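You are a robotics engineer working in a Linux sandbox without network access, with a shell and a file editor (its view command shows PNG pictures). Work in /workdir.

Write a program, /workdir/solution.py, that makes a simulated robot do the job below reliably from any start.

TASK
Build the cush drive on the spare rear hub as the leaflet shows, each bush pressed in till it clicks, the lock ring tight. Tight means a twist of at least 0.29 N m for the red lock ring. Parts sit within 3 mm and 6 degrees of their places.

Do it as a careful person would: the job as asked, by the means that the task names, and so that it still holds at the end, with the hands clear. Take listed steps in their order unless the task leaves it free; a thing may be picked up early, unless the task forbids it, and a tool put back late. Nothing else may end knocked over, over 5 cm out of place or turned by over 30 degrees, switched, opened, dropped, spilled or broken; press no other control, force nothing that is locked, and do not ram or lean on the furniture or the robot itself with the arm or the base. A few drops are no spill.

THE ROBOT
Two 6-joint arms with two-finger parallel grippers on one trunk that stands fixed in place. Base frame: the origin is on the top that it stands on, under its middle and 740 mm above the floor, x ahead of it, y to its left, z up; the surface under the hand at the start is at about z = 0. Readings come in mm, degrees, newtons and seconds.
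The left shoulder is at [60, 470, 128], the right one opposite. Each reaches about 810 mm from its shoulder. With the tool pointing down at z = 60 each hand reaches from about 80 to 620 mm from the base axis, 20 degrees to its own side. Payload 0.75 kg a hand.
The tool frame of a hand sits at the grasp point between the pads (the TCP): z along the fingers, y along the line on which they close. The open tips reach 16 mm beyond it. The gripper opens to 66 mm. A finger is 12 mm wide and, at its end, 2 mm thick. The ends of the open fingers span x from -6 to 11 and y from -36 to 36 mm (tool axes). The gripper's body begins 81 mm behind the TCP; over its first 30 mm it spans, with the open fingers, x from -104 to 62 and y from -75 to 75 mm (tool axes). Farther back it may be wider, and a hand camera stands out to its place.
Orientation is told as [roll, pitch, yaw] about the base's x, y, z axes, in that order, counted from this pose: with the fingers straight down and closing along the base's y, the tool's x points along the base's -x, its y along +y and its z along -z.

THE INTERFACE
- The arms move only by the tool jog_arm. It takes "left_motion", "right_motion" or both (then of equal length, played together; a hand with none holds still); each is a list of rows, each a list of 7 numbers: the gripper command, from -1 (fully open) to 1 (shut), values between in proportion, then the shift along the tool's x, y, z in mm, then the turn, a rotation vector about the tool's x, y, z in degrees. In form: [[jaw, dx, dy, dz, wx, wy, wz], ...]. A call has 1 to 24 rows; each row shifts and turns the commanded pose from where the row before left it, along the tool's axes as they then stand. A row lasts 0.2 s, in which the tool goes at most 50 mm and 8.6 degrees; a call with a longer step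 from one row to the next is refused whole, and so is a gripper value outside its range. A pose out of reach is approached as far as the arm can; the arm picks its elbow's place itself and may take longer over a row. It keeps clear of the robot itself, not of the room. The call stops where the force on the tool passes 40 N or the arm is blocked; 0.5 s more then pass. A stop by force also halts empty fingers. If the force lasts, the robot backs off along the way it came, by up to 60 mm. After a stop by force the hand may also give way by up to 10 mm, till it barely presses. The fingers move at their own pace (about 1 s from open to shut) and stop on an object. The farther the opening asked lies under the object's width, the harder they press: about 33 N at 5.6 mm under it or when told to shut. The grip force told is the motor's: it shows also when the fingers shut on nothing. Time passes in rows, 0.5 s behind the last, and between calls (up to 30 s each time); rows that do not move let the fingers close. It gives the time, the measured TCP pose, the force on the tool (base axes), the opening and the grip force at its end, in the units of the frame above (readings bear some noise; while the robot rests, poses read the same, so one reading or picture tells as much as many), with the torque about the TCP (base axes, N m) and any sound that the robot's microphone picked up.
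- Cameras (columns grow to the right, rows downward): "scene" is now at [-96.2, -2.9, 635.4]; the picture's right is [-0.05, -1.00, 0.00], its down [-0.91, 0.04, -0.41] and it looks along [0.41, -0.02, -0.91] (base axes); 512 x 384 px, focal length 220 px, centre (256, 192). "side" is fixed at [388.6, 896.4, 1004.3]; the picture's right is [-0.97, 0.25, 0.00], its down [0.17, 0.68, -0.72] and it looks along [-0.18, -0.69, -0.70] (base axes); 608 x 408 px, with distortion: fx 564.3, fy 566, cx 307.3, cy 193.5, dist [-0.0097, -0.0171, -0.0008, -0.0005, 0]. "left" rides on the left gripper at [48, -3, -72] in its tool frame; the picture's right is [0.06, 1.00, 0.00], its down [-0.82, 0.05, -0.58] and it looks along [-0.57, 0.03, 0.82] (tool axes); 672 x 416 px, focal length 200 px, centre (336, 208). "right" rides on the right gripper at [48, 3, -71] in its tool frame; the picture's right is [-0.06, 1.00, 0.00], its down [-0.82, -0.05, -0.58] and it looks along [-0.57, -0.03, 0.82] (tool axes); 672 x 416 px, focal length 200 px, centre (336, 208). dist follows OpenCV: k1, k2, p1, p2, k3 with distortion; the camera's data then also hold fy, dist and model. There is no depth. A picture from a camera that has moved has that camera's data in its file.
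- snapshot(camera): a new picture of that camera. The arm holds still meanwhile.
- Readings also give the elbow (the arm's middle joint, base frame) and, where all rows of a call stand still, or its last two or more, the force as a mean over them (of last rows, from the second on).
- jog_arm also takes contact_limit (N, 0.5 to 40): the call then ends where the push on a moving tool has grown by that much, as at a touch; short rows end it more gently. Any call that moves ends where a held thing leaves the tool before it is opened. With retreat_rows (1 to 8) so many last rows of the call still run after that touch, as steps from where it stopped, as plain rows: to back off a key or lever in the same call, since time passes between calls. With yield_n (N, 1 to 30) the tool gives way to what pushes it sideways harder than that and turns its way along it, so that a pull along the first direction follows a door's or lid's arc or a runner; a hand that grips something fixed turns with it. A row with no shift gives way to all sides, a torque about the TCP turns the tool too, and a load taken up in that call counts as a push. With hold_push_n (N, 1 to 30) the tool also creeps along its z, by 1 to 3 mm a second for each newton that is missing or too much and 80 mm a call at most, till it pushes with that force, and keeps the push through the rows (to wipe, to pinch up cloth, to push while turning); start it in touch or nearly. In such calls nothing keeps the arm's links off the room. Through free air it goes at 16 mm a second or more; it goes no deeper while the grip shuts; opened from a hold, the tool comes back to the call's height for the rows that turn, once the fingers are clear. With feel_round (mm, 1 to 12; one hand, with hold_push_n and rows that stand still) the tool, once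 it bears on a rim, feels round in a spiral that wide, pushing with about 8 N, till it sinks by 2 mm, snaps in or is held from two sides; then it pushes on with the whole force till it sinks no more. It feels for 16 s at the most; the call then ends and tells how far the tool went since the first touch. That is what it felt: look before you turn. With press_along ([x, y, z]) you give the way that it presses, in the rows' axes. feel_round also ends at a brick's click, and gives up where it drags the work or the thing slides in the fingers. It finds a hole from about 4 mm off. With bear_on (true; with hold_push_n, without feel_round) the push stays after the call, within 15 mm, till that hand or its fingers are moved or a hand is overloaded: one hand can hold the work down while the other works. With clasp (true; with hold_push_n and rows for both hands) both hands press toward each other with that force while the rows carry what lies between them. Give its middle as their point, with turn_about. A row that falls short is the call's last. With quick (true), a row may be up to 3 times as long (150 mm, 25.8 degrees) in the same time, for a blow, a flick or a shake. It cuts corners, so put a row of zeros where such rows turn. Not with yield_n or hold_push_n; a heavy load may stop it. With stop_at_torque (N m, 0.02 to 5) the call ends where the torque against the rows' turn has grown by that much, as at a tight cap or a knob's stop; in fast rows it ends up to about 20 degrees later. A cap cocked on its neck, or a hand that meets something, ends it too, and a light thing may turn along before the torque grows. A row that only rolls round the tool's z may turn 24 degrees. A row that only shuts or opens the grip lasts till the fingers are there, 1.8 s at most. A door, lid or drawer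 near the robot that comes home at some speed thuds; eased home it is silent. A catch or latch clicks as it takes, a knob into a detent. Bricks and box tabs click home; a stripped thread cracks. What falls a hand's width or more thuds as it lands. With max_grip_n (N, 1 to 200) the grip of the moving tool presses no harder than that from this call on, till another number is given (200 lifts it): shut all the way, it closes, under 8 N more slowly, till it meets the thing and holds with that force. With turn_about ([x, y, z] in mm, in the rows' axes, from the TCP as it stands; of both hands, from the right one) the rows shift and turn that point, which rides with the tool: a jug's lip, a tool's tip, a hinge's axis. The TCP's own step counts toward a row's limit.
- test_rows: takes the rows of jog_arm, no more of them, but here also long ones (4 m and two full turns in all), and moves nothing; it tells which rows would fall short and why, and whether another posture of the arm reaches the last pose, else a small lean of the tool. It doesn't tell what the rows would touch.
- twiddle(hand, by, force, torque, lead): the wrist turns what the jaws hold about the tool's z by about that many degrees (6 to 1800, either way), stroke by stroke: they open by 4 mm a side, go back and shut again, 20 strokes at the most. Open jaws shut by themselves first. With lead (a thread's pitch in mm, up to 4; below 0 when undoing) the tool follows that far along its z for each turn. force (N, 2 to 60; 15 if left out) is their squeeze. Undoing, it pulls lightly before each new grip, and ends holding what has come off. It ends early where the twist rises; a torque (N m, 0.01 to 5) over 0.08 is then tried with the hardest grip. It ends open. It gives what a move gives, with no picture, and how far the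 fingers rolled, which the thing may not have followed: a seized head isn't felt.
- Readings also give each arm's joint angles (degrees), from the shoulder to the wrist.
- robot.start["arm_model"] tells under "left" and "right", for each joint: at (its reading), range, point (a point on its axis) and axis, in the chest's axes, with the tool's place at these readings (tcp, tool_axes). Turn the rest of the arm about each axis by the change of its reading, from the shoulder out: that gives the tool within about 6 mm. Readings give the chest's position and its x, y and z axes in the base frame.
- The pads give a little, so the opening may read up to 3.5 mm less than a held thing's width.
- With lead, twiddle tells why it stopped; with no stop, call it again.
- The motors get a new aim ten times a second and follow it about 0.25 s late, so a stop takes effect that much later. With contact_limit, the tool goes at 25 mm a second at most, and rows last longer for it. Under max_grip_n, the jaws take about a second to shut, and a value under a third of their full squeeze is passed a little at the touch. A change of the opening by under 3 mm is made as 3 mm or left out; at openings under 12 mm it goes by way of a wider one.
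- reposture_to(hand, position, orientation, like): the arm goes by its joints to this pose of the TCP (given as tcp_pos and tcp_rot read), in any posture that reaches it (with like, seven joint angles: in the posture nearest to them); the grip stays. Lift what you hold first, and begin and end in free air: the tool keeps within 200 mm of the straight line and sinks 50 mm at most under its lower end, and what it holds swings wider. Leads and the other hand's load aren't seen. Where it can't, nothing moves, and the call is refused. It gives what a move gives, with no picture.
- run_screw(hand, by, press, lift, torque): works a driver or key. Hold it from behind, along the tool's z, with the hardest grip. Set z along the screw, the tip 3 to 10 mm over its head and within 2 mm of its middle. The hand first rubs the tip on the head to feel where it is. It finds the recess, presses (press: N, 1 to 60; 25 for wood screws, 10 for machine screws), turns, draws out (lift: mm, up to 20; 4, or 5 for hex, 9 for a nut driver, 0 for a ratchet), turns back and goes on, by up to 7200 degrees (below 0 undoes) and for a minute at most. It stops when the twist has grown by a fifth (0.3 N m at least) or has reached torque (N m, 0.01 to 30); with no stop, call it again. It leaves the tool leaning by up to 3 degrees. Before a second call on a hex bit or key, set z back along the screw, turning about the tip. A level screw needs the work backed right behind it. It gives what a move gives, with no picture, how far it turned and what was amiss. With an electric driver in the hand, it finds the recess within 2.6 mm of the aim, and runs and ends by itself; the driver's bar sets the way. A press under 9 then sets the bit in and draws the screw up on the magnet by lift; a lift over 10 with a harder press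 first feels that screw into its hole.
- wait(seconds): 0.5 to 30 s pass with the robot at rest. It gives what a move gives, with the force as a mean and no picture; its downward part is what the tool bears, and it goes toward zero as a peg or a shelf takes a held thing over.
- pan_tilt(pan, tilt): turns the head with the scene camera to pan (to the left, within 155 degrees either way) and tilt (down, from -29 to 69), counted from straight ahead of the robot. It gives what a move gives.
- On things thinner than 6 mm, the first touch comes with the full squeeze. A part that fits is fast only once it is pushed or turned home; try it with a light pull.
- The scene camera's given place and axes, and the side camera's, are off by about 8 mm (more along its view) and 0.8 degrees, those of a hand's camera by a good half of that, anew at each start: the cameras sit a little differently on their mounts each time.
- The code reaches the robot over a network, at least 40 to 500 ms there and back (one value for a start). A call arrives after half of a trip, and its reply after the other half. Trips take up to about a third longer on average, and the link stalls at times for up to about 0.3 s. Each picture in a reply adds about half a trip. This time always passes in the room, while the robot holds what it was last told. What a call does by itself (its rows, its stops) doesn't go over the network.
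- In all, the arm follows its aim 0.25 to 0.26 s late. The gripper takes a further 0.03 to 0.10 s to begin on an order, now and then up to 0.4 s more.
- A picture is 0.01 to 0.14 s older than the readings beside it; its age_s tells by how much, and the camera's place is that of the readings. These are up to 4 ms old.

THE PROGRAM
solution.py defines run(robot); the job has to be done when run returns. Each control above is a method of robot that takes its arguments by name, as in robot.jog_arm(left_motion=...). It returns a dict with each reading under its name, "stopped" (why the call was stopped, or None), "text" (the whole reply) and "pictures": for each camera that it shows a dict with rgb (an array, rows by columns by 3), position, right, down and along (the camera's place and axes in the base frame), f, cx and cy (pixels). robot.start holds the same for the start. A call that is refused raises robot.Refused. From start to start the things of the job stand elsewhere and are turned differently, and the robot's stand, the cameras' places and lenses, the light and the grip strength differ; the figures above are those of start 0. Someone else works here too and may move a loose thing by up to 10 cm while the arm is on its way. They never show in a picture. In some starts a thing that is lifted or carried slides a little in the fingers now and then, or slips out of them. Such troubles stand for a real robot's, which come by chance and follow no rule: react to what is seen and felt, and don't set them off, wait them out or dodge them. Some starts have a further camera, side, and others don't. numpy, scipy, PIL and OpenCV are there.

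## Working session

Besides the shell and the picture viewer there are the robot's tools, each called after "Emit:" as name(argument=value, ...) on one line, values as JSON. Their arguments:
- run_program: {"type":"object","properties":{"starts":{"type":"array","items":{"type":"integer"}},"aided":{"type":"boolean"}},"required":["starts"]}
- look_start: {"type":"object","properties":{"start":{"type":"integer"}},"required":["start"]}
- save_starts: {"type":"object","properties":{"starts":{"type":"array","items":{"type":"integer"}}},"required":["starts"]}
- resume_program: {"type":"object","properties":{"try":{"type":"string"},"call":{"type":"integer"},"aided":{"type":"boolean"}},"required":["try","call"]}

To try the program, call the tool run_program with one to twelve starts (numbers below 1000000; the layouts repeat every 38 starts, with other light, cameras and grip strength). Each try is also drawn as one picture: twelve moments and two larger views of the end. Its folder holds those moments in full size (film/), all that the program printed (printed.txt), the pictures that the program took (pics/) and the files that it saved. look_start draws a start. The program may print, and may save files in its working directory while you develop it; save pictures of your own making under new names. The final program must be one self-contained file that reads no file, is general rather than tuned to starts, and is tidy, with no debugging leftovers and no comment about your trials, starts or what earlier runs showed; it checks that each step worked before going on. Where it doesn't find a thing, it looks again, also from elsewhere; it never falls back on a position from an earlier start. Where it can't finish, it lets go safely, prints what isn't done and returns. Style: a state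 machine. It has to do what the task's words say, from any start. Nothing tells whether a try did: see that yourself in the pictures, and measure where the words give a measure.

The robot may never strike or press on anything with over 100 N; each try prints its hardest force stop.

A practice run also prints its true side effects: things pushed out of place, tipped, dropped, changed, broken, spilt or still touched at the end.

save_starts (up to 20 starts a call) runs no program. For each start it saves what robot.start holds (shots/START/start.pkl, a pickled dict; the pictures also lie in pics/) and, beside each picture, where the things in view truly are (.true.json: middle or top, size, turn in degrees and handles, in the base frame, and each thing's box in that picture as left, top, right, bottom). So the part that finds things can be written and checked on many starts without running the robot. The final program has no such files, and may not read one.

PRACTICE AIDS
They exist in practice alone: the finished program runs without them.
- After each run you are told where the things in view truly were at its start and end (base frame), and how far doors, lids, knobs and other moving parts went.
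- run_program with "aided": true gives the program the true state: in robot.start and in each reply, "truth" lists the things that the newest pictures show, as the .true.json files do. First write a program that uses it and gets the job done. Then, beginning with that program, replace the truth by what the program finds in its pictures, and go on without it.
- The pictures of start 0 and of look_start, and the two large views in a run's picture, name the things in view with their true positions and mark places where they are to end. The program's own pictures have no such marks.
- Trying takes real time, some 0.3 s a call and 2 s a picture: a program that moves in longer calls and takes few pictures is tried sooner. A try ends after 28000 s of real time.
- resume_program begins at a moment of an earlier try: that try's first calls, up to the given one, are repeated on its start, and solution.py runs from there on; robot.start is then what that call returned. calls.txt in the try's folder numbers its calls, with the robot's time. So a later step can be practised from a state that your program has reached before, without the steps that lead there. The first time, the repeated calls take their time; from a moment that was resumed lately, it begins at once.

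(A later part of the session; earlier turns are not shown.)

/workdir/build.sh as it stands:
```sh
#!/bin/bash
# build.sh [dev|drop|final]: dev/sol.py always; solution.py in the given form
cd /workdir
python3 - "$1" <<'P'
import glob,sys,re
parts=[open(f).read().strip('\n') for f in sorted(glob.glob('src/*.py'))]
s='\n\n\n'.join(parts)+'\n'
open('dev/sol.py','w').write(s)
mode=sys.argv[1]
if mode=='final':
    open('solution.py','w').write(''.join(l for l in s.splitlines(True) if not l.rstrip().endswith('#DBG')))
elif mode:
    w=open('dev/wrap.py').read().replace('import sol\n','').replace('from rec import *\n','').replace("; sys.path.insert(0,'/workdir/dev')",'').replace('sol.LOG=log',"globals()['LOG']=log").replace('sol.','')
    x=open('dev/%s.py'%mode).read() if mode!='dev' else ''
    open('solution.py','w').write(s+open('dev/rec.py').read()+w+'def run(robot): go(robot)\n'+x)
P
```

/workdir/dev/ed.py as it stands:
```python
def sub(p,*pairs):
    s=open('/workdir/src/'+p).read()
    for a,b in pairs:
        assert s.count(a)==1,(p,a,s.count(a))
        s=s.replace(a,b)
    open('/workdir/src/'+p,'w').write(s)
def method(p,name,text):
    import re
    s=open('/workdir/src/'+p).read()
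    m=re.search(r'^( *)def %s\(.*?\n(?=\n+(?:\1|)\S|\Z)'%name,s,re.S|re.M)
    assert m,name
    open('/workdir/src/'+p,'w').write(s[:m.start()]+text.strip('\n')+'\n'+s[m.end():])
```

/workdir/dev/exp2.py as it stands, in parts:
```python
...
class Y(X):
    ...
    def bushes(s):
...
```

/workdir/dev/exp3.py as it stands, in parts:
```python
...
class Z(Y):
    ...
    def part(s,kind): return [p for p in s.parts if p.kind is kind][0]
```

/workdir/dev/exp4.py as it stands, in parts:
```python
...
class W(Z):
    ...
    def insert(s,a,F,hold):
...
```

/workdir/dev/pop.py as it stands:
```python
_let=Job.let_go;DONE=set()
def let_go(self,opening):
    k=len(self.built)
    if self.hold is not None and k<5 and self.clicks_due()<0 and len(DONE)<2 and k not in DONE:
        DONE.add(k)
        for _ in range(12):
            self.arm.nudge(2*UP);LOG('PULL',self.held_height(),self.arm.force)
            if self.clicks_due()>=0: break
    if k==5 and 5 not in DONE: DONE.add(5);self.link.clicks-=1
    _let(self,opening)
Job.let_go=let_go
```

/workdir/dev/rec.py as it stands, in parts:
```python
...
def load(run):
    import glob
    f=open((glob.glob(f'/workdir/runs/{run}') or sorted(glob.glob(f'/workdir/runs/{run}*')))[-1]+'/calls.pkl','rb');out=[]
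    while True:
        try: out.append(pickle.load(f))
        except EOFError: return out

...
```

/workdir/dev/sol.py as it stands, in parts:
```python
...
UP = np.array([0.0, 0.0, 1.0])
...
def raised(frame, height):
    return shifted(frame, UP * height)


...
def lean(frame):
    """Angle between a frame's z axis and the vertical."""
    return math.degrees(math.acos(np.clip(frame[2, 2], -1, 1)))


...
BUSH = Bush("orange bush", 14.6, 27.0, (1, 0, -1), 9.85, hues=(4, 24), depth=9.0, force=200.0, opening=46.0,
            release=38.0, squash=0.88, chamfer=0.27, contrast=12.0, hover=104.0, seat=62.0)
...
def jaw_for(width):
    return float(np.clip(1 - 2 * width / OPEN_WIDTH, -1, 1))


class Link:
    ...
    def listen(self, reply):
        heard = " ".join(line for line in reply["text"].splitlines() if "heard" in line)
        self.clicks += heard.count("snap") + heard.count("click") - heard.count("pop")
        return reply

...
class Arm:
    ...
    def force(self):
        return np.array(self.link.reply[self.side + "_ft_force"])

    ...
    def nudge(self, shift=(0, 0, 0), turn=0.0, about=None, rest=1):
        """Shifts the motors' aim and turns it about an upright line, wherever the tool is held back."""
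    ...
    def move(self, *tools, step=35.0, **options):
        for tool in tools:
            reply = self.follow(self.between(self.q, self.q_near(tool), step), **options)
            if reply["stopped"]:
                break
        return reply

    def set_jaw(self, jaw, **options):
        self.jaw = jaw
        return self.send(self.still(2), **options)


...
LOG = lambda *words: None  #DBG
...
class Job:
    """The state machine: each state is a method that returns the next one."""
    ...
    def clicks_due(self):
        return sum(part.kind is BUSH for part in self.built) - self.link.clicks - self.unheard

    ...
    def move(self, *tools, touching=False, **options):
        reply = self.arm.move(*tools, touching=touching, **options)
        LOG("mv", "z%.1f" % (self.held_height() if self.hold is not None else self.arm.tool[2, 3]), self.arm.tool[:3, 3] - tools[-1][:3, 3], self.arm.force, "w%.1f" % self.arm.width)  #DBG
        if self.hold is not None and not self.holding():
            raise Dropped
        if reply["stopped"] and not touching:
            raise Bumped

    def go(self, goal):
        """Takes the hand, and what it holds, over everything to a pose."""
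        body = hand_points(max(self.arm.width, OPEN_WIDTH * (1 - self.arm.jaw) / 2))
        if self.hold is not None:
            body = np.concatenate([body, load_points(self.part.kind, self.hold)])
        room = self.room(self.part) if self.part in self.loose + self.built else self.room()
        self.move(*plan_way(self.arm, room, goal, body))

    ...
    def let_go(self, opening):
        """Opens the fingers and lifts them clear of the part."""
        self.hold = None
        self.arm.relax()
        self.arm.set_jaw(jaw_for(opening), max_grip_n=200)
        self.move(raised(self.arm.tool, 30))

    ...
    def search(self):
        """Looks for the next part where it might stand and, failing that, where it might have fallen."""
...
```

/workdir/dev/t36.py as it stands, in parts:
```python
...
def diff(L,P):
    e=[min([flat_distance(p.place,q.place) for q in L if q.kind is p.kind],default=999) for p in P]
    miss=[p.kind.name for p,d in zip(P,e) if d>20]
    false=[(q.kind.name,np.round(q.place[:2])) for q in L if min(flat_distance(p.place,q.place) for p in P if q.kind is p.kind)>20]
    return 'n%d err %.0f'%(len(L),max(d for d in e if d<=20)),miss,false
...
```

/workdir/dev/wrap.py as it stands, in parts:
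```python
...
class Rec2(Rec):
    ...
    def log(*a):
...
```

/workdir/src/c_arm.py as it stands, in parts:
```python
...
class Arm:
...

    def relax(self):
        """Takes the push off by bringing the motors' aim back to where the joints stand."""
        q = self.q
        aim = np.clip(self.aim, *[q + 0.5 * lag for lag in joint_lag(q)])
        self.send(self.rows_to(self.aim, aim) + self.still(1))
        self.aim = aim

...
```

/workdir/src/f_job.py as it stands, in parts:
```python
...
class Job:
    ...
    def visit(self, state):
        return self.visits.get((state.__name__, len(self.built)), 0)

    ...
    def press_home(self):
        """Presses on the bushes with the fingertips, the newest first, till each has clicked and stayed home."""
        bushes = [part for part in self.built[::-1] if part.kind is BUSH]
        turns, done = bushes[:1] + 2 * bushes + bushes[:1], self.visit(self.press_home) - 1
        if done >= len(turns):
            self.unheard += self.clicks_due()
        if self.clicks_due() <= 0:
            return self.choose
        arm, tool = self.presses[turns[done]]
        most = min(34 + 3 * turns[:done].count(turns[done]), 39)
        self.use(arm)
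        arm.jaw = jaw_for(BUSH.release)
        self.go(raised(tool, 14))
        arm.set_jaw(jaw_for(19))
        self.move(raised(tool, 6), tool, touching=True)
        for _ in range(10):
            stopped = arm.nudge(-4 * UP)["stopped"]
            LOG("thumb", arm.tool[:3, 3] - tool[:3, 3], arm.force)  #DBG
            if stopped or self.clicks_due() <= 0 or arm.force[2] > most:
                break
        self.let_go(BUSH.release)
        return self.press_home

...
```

```bash
cd /workdir && cat > dev/t60.py <<'E'
import re,glob,sys
for pat in sys.argv[1:]:
  for f in sorted(glob.glob('/workdir/runs/%s*/log.txt'%pat)):
    L=open(f).read().split('\n'); out=[];cur=None;snap=False;fs=0
    for l in L:
        if 'heard' in l and 'snap' in l: snap=True
        m=re.search(r'\] felt .* (True|False)',l)
        if m: out.append('F' if m.group(1)=='True' else '|'); snap=False
        m=re.search(r'thumb \[(.*?)\] \[(.*?)\]',l)
        if m:
            F=[float(x) for x in m.group(2).split()]
            if cur is None: cur=[]
            cur.append(F[2])
        elif cur is not None and ' mv ' in l:
            out.append('%s%.0f/%d'%('*' if snap else 'x',max(cur),len(cur)));cur=None;snap=False
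    print(f.split('/')[3],*out)
E
python3 dev/t60.py 029 035 046 048 049
```

```text
029_start16 | | F | *27/4 F | *21/4 F
029_start17 | *25/5 F F | *19/3 | | F
029_start18 F F | *27/3 F | *19/1
029_start19 | | *23/4 F | *29/4 | *26/5 | *26/4
029_start20 | *26/4 F F | *20/4 | | | | | | *22/10
029_start21 F | *19/2 F F | F
029_start22 | *21/3 F | | *26/5 F F
029_start23 F | *28/5 | *18/2 F | x36/6 *28/5
029_start24 | *15/1 | *21/2 F F F
029_start25 | *24/4 F | *17/3 F F
029_start26 | *20/3 | F F | *21/3 F
029_start27 | *26/5 | *13/1 | *26/4 | F | *28/5
035_start38 F F F F F
035_start39 F F F F | *27/6
035_start40 F F F | *17/2 F
035_start41 F F F F F
035_start42 | *21/9 F | *27/3 | *26/4 | *16/2
035_start43 | *11/1 F F F | *21/3
035_start44 | *18/2 | *22/3 F F F
035_start45 | *25/5 | *20/3 | *23/4 F | | *20/9
035_start46 | *19/2 | *21/3 | F | *20/3 | *24/10
035_start48 F F F | x23/10 x19/10 *25/7 | *16/2
046_start47 | *18/2 F | x21/10 *26/6 F F
046_start49 | *23/3 F F | *24/10 F
046_start50 | *19/3 F F F F
046_start51 F F F | *28/6 F
046_start52 F F F | | | *23/3 | *20/3
046_start53 | *21/3 | *24/4 F F F
046_start54 F F | *19/3 F F
046_start55 F F | | *23/4 F | *26/5
046_start56 F F F F | F
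046_start57 F F F | *30/5 F
046_start58 | *18/2 F | *19/2 F F
046_start59 | F F F F F
048_start60 F | *25/4 F | *21/3 F
048_start61 | *23/4 F | *22/4 F F
048_start62 F F | *20/3 F | *26/5
048_start63 F F F F F
048_start64 F | *28/4 F | *21/3 | *24/6
048_start65 | *22/4 F F | *21/3 F
048_start76 F F | *22/3 | x24/10 *20/8 F
048_start77 | *27/6 | *23/10 F F | *22/3
048_start78 F | *21/3 F F F
048_start79 F F | *22/4 F | *16/3
048_start80 F F | *26/3 | *20/2 | *22/4
048_start81 | *21/2 F | *23/9 F | *22/3
049_start82 | *27/5 F | *22/4 F F
049_start83 F | *25/4 F | *19/3 F
049_start84 | | *22/3 F | *27/4 F F
049_start85 F | *20/2 F | *23/4 | *25/4
049_start86 | *24/10 F F F F
049_start87 | *23/3 | *21/3 | *27/5 F F
049_start88 F F F | *24/4 | x23/10 *32/7
049_start89 F F | *23/5 F | *22/10
049_start90 | *23/4 | *28/3 | F | *27/3 | *23/3
049_start91 F | *24/3 | *26/4 F | *18/2
049_start92 | *25/3 | *24/3 | *28/4 F | *14/1
049_start93 F | *21/9 | x35/5 x39/6 x21/10 x34/7 x39/8 x38/8 x21/10 *35/5 | *26/7 F
```

```bash
cd /workdir && ls dev/res*.py dev/pop.py; cat dev/wrap.py; cat dev/rec.py; cat $(ls -t dev/res*.py | head -1); ls runs/049_start93 ; ls runs/049_start93/pics | sed -n 1,200p | tr '\n' ' ' | cut -c1-1500
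```

```text
dev/pop.py
dev/res.py
import sys,traceback; sys.path.insert(0,'/workdir/dev')
import sol
from rec import *
class Rec2(Rec):
    def dump(s,x):
        super().dump(x)
        if x[0] in('cal','start'): s.T=getattr(s,'T',None) or (x[0]=='start' and x[2].get('truth'));return
        r=x[2];n=[l for l in r['text'].split('\n') if l.strip() and not l.startswith(('left','right','chest','head','clock','stops so far'))]
        if x[0]=='snapshot': n=[l for l in n if 'heard' in l]
        if n or r.get('stopped'): s.log('  >>',' | '.join(n).replace('; the commanded pose is now the measured one','').replace(' tool went since the first touch','').replace('it sank and bears again, or is held from two sides','sank')[:200])
def pack(job):
    P=list({id(p):p for p in job.loose+job.built+job.fixtures+job.mistaken+[job.part] if p}.values());ix=lambda p:[id(x) for x in P].index(id(p))
    d={k:v for k,v in vars(job).items() if k in('hub','leaflet','head_error','tight','turned','grip','hold','seat','seats','aside','visits','unheard')}
    return dict(d=d,P=[(p.kind.name,p.frame) for p in P],L={k:[ix(p) for p in getattr(job,k)] for k in('loose','built','fixtures','mistaken')},part=job.part and [ix(job.part)],
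        arm=job.arm and job.arm.side,arms={s:{k:v for k,v in vars(a).items() if k!='link'} for s,a in job.arms.items()},reply={k:v for k,v in job.link.reply.items() if k!='pictures'},clicks=job.link.clicks,presses={ix(p):(a.side,t) for p,(a,t) in job.presses.items() if id(p) in map(id,P)})
def unpack(job,run,n,name=None):
    f=open('/workdir/runs/%s/states.pkl'%run,'rb');S=[]
    while f.peek(1): S.append(pickle.load(f))
    _,name,s=[x for x in S if x[0]==n and name in(None,x[1])][0]
    K={k.name:k for k in sol.ORDER+[sol.SPROCKET_REST]};P=[sol.Part(K[k],F) for k,F in s['P']]
    vars(job).update(s['d']);vars(job).update({k:[P[i] for i in v] for k,v in s['L'].items()})
    job.part=s['part'] and P[s['part'][0]];job.arm=s['arm'] and job.arms[s['arm']];job.link.reply=s['reply'];job.link.clicks=s.get('clicks',min(5,len(job.built)));job.presses={P[i]:(job.arms[a],t) for i,(a,t) in s.get('presses',{}).items()}
    for k,a in job.arms.items(): vars(a).update(s['arms'][k])
    return name
def go(robot,replay=None,restore=None,then=None):
    robot=Rec2(robot,replay);last=[None];sf=open('states.pkl','wb')
    if restore:
        robot.start=pickle.load(open('/workdir/runs/%s/calls.pkl'%restore[0],'rb'))[2];robot.f.seek(0);robot.f.truncate();robot.dump(('start',{},robot.start));robot.last={}
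    def log(*a):
        if isinstance(a[0],tuple): robot.dump(a[0]);return
        if a[0]=='map':
            last[0]=a;return
        if last[0]: robot.log(*last[0]);last[0]=None
        robot.log(*a)
        if a[0]=='==': pickle.dump((robot.n,a[1],pack(job)),sf);sf.flush()
        if a[0] in('free','sits','ring','tumbled','again') and job.part and robot.last.get('truth'):
            w={'sprocket':'quick','red lock ring':'lock'}.get(job.part.kind.name,job.part.kind.name.split()[-1]);p=job.arm.tool[:3,3]
            t=sorted([t for t in robot.last['truth'] if w in t['name']],key=lambda t:np.linalg.norm(t['centre']-p))
            if t:
                F=job.arm.tool@job.hold if job.hold is not None else job.seat if a[0] in('sits','ring') else job.part.frame
                robot.log('  TRUE-belief',t[0]['centre']-sol.apply(F,[0,0,job.part.kind.height/2]),'tilt',t[0]['tilt'],'vs %.1f'%sol.lean(F))
    sol.LOG=log;job=sol.Job(robot)
    if restore:
        name=unpack(job,*restore);job.find_hub=getattr(job,then or name);robot.dump(('cal',{s:a.errors for s,a in job.arms.items()},job.hub))
    try: job.run()
    except Exception: robot.log(traceback.format_exc());raise
import pickle,numpy as np,time
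np.set_printoptions(suppress=True,precision=2,linewidth=200)
class Rec:
    """records every call for offline study"""
    def __init__(s,robot,replay=None):
        s.old=[]
        if replay:
            C=load(replay[0]);s.old=[c for c in C[1:] if c[0]!='cal'][:replay[1]]
        s.robot=robot;s.start=C[0][2] if replay else robot.start;s.Refused=robot.Refused;s.n=0
        s.f=open('calls.pkl','wb');s.t=open('log.txt','w');s.dump(('start',{},s.start))
    def dump(s,x): pickle.dump(x,s.f);s.f.flush()
    def log(s,*a): print('[%d]'%s.n,*a,file=s.t,flush=True)
    def __getattr__(s,name):
        def f(**kw):
            if s.n<len(s.old):
                assert s.old[s.n][0]==name,(s.n,name,s.old[s.n][0]);r=s.old[s.n][2]
            else: r=getattr(s.robot,name)(**kw)
            s.n+=1;s.dump((name,kw,r));s.last=r;return r
        return f
def load(run):
    import glob
    f=open((glob.glob(f'/workdir/runs/{run}') or sorted(glob.glob(f'/workdir/runs/{run}*')))[-1]+'/calls.pkl','rb');out=[]
    while True:
        try: out.append(pickle.load(f))
        except EOFError: return out

def notes(r):
    return ' | '.join(l for l in r['text'].split('\n') if not l.startswith(('left','right','chest','head','clock')))
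CASES=[('036_start9',233,'examine'),('039_start3',118,'examine'),('036_start15',253,'choose'),('036_start13',306,'examine'),('036_start14',155,'examine')]
_choose=Job.choose
def choose(self):
    self.n0=getattr(self,'n0',min(k[1] for k in self.visits if k[1]>=max(k[1] for k in self.visits if k[0]!='choose')))
    return self.finish if len(self.built)>self.n0 else _choose(self)
Job.choose=choose
def run(robot):
    now=robot.start.get('clock') or robot.wait(seconds=.5)['clock']
    c=min(CASES,key=lambda c:abs(float([l for l in open('/workdir/runs/%s/calls.txt'%c[0]) if l.startswith('%d '%c[1])][0].split()[1])-now))
    print(c);go(robot,restore=c)
calls.pkl
calls.txt
film
film.png
log.txt
pics
printed.txt
solution.py
states.pkl
000_left.json 000_left.png 000_right.json 000_right.png 000_scene.json 000_scene.png 000_side.json 000_side.png 005_scene.json 005_scene.png 010_left.json 010_left.png 015_left.json 015_left.png 019_left.json 019_left.png 025_left.json 025_left.png 029_left.json 029_left.png 034_left.json 034_left.png 043_right.json 043_right.png 047_right.json 047_right.png 052_right.json 052_right.png 057_right.json 057_right.png 062_right.json 062_right.png 066_right.json 066_right.png 077_left.json 077_left.png 080_left.json 080_left.png 087_left.json 087_left.png 092_left.json 092_left.png 104_left.json 104_left.png 111_left.json 111_left.png 126_left.json 126_left.png 131_left.json 131_left.png 134_left.json 134_left.png 141_left.json 141_left.png 145_left.json 145_left.png 160_left.json 160_left.png 188_right.json 188_right.png 197_right.json 197_right.png 209_right.json 209_right.png 212_right.json 212_right.png 219_right.json 219_right.png 223_right.json 223_right.png 239_right.json 239_right.png 399_right.json 399_right.png 406_right.json 406_right.png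 412_right.json 412_right.png 416_right.json 416_right.png 431_right.json 431_right.png 454_right.json 454_right.png 463_right.json 463_right.png 469_right.json 469_right.png 475_right.json 475_right.png 489_right.json 489_right.png 497_left.json 497_left.png 500_left.json 500_left.png 506_left.json 506_left.png 510_left.json 510_left.png 526_left.json 526_left.png 531_left.json 531_left.png 537_left.json 537_left.png 543_left.json 543
```

```bash
cd /workdir && sed -n 205,210p runs/049_start93/calls.txt | cut -c1-150; cat > dev/res2.py <<'E'
def tr(job,tag):
    r=job.link.listen(job.link.robot.snapshot(camera=job.arm.side))
    t=sorted([t for t in r.get('truth',[]) if 'bush' in t['name']],key=lambda t:np.linalg.norm(t['centre']-job.seat[:3,3]))
    LOG(tag,t and (np.array(t[0]['centre'])-job.seat[:3,3],t[0]['tilt']),job.clicks_due())
def press_home(self):
    arm,tool=self.presses[self.built[-1]]
    tr(self,'begin')
    arm.jaw = jaw_for(BUSH.release)
    self.go(raised(tool, 14))
    arm.set_jaw(jaw_for(19))
    self.move(raised(tool, 6), tool, touching=True)
    for _ in range(10):
        stopped = arm.nudge(-4 * UP)["stopped"]
        LOG("thumb", arm.tool[:3, 3] - tool[:3, 3], arm.force,'lean %.1f'%(180-lean(arm.tool)));tr(self,'  t')
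        if stopped or self.clicks_due() <= 0 or arm.force[2] > 31:
            break
    for shift in [(6,0,0),(-12,0,0),(6,6,0),(0,-12,0),(0,6,0)]:
        if self.clicks_due() <= 0: break
        arm.nudge(np.array(shift,float))
        LOG("wig", shift, arm.tool[:3, 3] - tool[:3, 3], arm.force);tr(self,'  t')
    self.let_go(BUSH.release);tr(self,'end')
Job.press_home=press_home
def run(robot): go(robot,restore=('049_start93',207,'press_home'))
E
./build.sh res2
```

```text
205 280.0 s jog_arm
206 280.8 s jog_arm
207 280.9 s snapshot
208 282.1 s jog_arm
209 283.0 s jog_arm
210 283.8 s jog_arm
```

Emit:
resume_program(try="049_start93", call=207, aided=true)

```text
start 93: the program ran to its end; ended at 298 s after 25 calls; force stops 0; side effects: none; picture: runs/050_start93/film.png
truly, at the start (base frame, mm): blue inner spacer middle [462.0, 2.0, 6.0], turned 106.0 degrees; five-pin drive flange middle [393.0, 220.0, 24.0], turned -179.0 degrees; quick-change sprocket middle [396.0, -235.0, 23.0], turned -84.0 degrees; black axle collar middle [253.0, -226.0, 10.0], turned -24.0 degrees; orange cush bush middle [145.0, -82.0, 14.0], turned -39.0 degrees; orange cush bush middle [122.0, 80.0, 14.0], turned -133.0 degrees; orange cush bush middle [290.0, 211.0, 14.0], turned -114.0 degrees; orange cush bush middle [192.0, 122.0, 14.0], turned 88.0 degrees; orange cush bush middle [166.0, 205.0, 14.0], turned 147.0 degrees; red lock ring middle [45.0, -157.0, 7.0], turned 31.0 degrees; black sprocket rest middle [396.0, -235.0, 10.0], turned -94.0 degrees; cush drive leaflet middle [639.0, -10.0, 133.0], turned -82.0 degrees
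truly, at the end (base frame, mm): blue inner spacer middle [462.0, 2.0, 6.0], turned 106.0 degrees; five-pin drive flange middle [393.0, 220.0, 24.0], turned -179.0 degrees; quick-change sprocket middle [396.0, -235.0, 23.0], turned -84.0 degrees; black axle collar middle [253.0, -226.0, 10.0], turned -24.0 degrees; orange cush bush middle [145.0, -82.0, 14.0], turned -39.0 degrees; orange cush bush middle [122.0, 80.0, 14.0], turned -133.0 degrees; orange cush bush middle [301.0, -14.0, 76.0], turned -152.0 degrees; orange cush bush middle [256.0, -89.0, 76.0], turned -141.0 degrees; orange cush bush middle [251.0, -35.0, 76.0], turned 173.0 degrees; red lock ring middle [45.0, -157.0, 7.0], turned 31.0 degrees; black sprocket rest middle [396.0, -235.0, 10.0], turned -94.0 degrees; steel drip pan middle [440.0, 438.0, 10.0], turned -85.0 degrees; awning chain lube can middle [614.0, 454.0, 107.0], turned -85.0 degrees; cush drive leaflet middle [639.0, -10.0, 133.0], turned -82.0 degrees
```

```bash
cd /workdir && ./lg 050_start93 | cut -c1-150; python3 - <<'E'
import sys; sys.path.insert(0,'dev')
from rec import *
C=load('050_start93')
for c in C:
    if c[0]=='snapshot':
        print([(t['centre'],t['tilt']) for t in c[2]['truth'] if 'bush' in t['name'] and t['centre'][2]>50])
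E
```

```text
[0] == press_home 3 t=281
[1] begin (array([-2.34, 1.23, 15.]), 0) 1
[4] mv z118.9 [1.2 2.8 -0.23] [1.3 2.2 3.8] w38.0
[7] mv z105.6 [-0.37 -0.58 0.49] [2.2 2.9 10.1] w18.8
[8] thumb [0.85 -0.19 -0.21] [4.1 4.7 16.8] lean 9.2
[9] t (array([-1.34, 1.23, 15.]), 4) 1
[10] thumb [0.95 -0.19 -0.22] [2.8 4. 20.4] lean 9.0
[11] t (array([-1.34, 1.23, 15.]), 4) 1
[12] thumb [0.96 -0.39 -0.19] [2.2 2.8 24.3] lean 8.5
[13] t (array([-1.34, 1.23, 15.]), 4) 1
[14] thumb [0.97 -0.39 -0.18] [0.4 -0.9 29.5] lean 8.4
[15] t (array([-1.34, 1.23, 15.]), 4) 1
[16] thumb [0.87 -0.49 -0.29] [-0.3 -1.9 34.8] lean 8.2
[17] t (array([-1.34, 1.23, 14.]), 4) 1
[18] wig (6, 0, 0) [1.09 -0.57 -0.15] [-8.9 -10.5 25.5]
[19] t (array([-1.34, 1.23, 15.]), 4) 1
[20] >> heard: snap
[20] wig (-12, 0, 0) [-0.33 -1.09 -0.57] [3.3 0.7 32.4]
[21] t (array([-2.34, 1.23, 14.]), 0) 0
[24] mv z134.9 [3.99 -6.69 0.03] [-1.6 -0.7 -4.2] w38.0
[25] end (array([-2.34, 1.23, 14.]), 0) 0
[([301.0, -14.0, 76.0], 0), ([256.0, -89.0, 77.0], 0), ([251.0, -35.0, 76.0], 0)]
[([301.0, -14.0, 76.0], 0), ([257.0, -89.0, 77.0], 4), ([251.0, -35.0, 76.0], 0)]
[([301.0, -14.0, 76.0], 0), ([257.0, -89.0, 77.0], 4), ([251.0, -35.0, 76.0], 0)]
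[([301.0, -14.0, 76.0], 0), ([257.0, -89.0, 77.0], 4), ([251.0, -35.0, 76.0], 0)]
[([301.0, -14.0, 76.0], 0), ([257.0, -89.0, 77.0], 4), ([251.0, -35.0, 76.0], 0)]
[([301.0, -14.0, 76.0], 0), ([257.0, -89.0, 76.0], 4), ([251.0, -35.0, 76.0], 0)]
[([301.0, -14.0, 76.0], 0), ([257.0, -89.0, 77.0], 4), ([251.0, -35.0, 76.0], 0)]
[([301.0, -14.0, 76.0], 0), ([256.0, -89.0, 76.0], 0), ([251.0, -35.0, 76.0], 0)]
[([301.0, -14.0, 76.0], 0), ([256.0, -89.0, 76.0], 0), ([251.0, -35.0, 76.0], 0)]
```

```bash
cd /workdir && python3 - <<'E'
import sys; sys.path.insert(0,'dev')
from ed import *
sub('c_arm.py',
('''    def relax(self):
''','''    def bearing_down(self, push):
        """Yields nudges that build up a downward push and then sway under it, which frees a cocked part."""
        for _ in range(14):
            if self.force[2] > push:
                break
            yield -UP * min(4, 1.5 + (push - self.force[2]) / 2)
        yield from 6 * np.diff([(0, 0, 0), (1, 0, 0), (-1, 0, 0), (0, 1, 0), (0, -1, 0), (0, 0, 0)], axis=0)

    def relax(self):
'''))
sub('f_job.py',
('''        turns, done = bushes[:1] + 2 * bushes + bushes[:1], self.visit(self.press_home) - 1
''','''        turns, done = 2 * bushes[:1] + 2 * bushes + 2 * bushes[:1], self.visit(self.press_home) - 1
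'''),
('''        most = min(34 + 3 * turns[:done].count(turns[done]), 39)
''','''        push = min(29 + 2 * turns[:done].count(turns[done]), 36)
'''),
('''        for _ in range(10):
            stopped = arm.nudge(-4 * UP)["stopped"]
            LOG("thumb", arm.tool[:3, 3] - tool[:3, 3], arm.force)  #DBG
            if stopped or self.clicks_due() <= 0 or arm.force[2] > most:
                break
''','''        for shift in arm.bearing_down(push):
            reply = arm.nudge(shift)
            LOG("thumb", arm.tool[:3, 3] - tool[:3, 3], arm.force)  #DBG
            if reply["stopped"] or self.clicks_due() <= 0:
                break
'''))
E
cat > dev/res2.py <<'E'
Job.choose=Job.finish
def run(robot): go(robot,restore=('049_start93',207,'press_home'))
E
./build.sh res2
```

```text
(no output)
```

Emit:
resume_program(try="049_start93", call=207)

```text
start 93: the program ran to its end; ended at 303 s after 20 calls; force stops 0; side effects: none; picture: runs/051_start93/film.png
truly, at the start (base frame, mm): blue inner spacer middle [462.0, 2.0, 6.0], turned 106.0 degrees; five-pin drive flange middle [393.0, 220.0, 24.0], turned -179.0 degrees; quick-change sprocket middle [396.0, -235.0, 23.0], turned -84.0 degrees; black axle collar middle [253.0, -226.0, 10.0], turned -24.0 degrees; orange cush bush middle [145.0, -82.0, 14.0], turned -39.0 degrees; orange cush bush middle [122.0, 80.0, 14.0], turned -133.0 degrees; orange cush bush middle [290.0, 211.0, 14.0], turned -114.0 degrees; orange cush bush middle [192.0, 122.0, 14.0], turned 88.0 degrees; orange cush bush middle [166.0, 205.0, 14.0], turned 147.0 degrees; red lock ring middle [45.0, -157.0, 7.0], turned 31.0 degrees; black sprocket rest middle [396.0, -235.0, 10.0], turned -94.0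 degrees; cush drive leaflet middle [639.0, -10.0, 133.0], turned -82.0 degrees
truly, at the end (base frame, mm): blue inner spacer middle [462.0, 2.0, 6.0], turned 106.0 degrees; five-pin drive flange middle [393.0, 220.0, 24.0], turned -179.0 degrees; quick-change sprocket middle [396.0, -235.0, 23.0], turned -84.0 degrees; black axle collar middle [253.0, -226.0, 10.0], turned -24.0 degrees; orange cush bush middle [145.0, -82.0, 14.0], turned -39.0 degrees; orange cush bush middle [122.0, 80.0, 14.0], turned -133.0 degrees; orange cush bush middle [301.0, -14.0, 76.0], turned -152.0 degrees; orange cush bush middle [256.0, -89.0, 76.0], turned -141.0 degrees; orange cush bush middle [251.0, -35.0, 76.0], turned 173.0 degrees; red lock ring middle [45.0, -157.0, 7.0], turned 31.0 degrees; steel drip pan middle [440.0, 438.0, 10.0], turned -85.0 degrees; black sprocket rest middle [396.0, -235.0, 10.0], turned -94.0 degrees; steel drip pan middle [530.0, -518.0, 10.0], turned -85.0 degrees; awning chain lube can middle [614.0, 454.0, 107.0], turned -85.0 degrees; awning hub grease tin middle [585.0, -518.0, 34.0], turned -85.0 degrees
Not done: 2 of the bushes did not click home.
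```

```bash
cd /workdir && ./lg 051_start93 | cut -c1-150; ./build.sh dev; for s in 85 86; do ./lg 049_start$s | grep -B6 -A22 -m1 "== search\|== examine" | grep -v " mv " | cut -c1-170; echo; done
```

```text
[0] == press_home 3 t=281
[3] mv z118.9 [0.41 2.62 -0.19] [0.7 2.5 3.1] w38.0
[6] mv z105.7 [-0.46 -0.47 0.61] [-0.3 1.2 5.4] w18.8
[7] thumb [-0.06 -0.08 0.1] [3.1 4.8 15.5]
[8] thumb [0.35 0.12 -0.29] [3.2 3.6 20.5]
[9] thumb [0.46 0.02 -0.19] [0.6 1.9 24.2]
[10] thumb [0.56 -0.08 -0.18] [0.8 0.3 27.2]
[11] thumb [0.57 -0.19 -0.28] [-0.1 -0.5 33.]
[12] thumb [0.69 -0.17 -0.14] [-9.4 -11.5 26.1]
[13] thumb [0.27 -0.4 -0.27] [4.9 1.5 31.7]
[14] >> heard: snap
[14] thumb [-0.15 -0.49 -0.7] [-11.4 -21.5 23.4]
[17] mv z134.2 [-0.24 -2.36 -0.53] [-2. -0.8 -3.8] w38.3
[17] == press_home 3 t=298
[17] == finish 3 t=298
[20] mv z249.8 [-0.04 -1.92 -0.17] [5.3 0.3 4.6] w66.1
[286] again [-2. -2. 0.] share 0.00 0
[286] == locate 5 t=397
[290] found [123.76 198.58 -1.4] [16. 6. 0.] share 0.00 0
[290] map spr(319,-258) rin(171,-137) fla(294,306) col(410,-118)
[290] == choose 5 t=400
[290] == search 5 t=400
[294] map spr(322,-263) rin(168,-143) fla(289,313) col(413,-120) spa(165,173)
[294] == choose 5 t=406
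[294] plan blue spacer [165.31 173.46 0.] cost 8.9 ('left', 0)
[294] == locate 5 t=406
[298] found [173.1 172.62 -1.53] [7.8 -0.84 -1.53] share 0.64 51
[298] map spr(322,-263) rin(168,-143) fla(289,313) col(413,-120) spa(173,173)
[298] == grasp 5 t=411
[301] again [-0. -0.4 -0.11] share 0.76 59
[303] == lift 5 t=416
[305] grip w 31.1 [-0.22 1.02 -1.04] [0.8 1.6 5.8]
[307] held [-0.03 -0.14 0.19] [-0.14 -0.33 -0.] share 0.78 51
[307] free [-0.23 -0.14 0.49] [-0.04 -0.61 0.] share 0.77 51
[307] == carry 5 t=420
[307] seat [280.54 -7.46 77.] cost 9.4
[311] held [-0.16 0.12 -0.04] [0.15 -1.42 0.] share 0.61 40
[311] free [0.19 0.23 -0.98] [0.07 -1.8 -0.01] share 0.66 43

[277] plan drive flange [422.5 127.62 0.] cost 9.8 ('left', 18)
[280] == locate 6 t=445
[284] found [440.9 131.13 -0.29] [18.4 3.51 -0.29] share 0.05 8
[284] map spr(345,-231) rin(111,-39) fla(422,128) col(311,-391)
[284] == examine 6 t=451
[288] tumbled [399.37 152.55 26.26] lean 28 share 0.13 18
[292] tumbled [401.89 107.56 -8.72] lean 18 share 0.12 20
[297] tumbled [395.09 155.35 13.88] lean 12 share 0.17 27
[297] == choose 6 t=480
[297] == search 6 t=480
[301] map spr(338,-232) rin(111,-38) col(305,-396) fla(329,128)
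[301] == choose 6 t=492
[301] plan drive flange [329.49 128.09 0.] cost 10.0 ('left', 18)
[301] == locate 6 t=492
[305] found [330.18 130.32 -0.71] [0.69 2.23 -0.71] share 0.82 126
[305] map spr(338,-232) rin(111,-38) col(305,-396) fla(330,130)
[305] == grasp 6 t=499
[317] again [0.04 -0.08 -0.07] share 0.68 98
```

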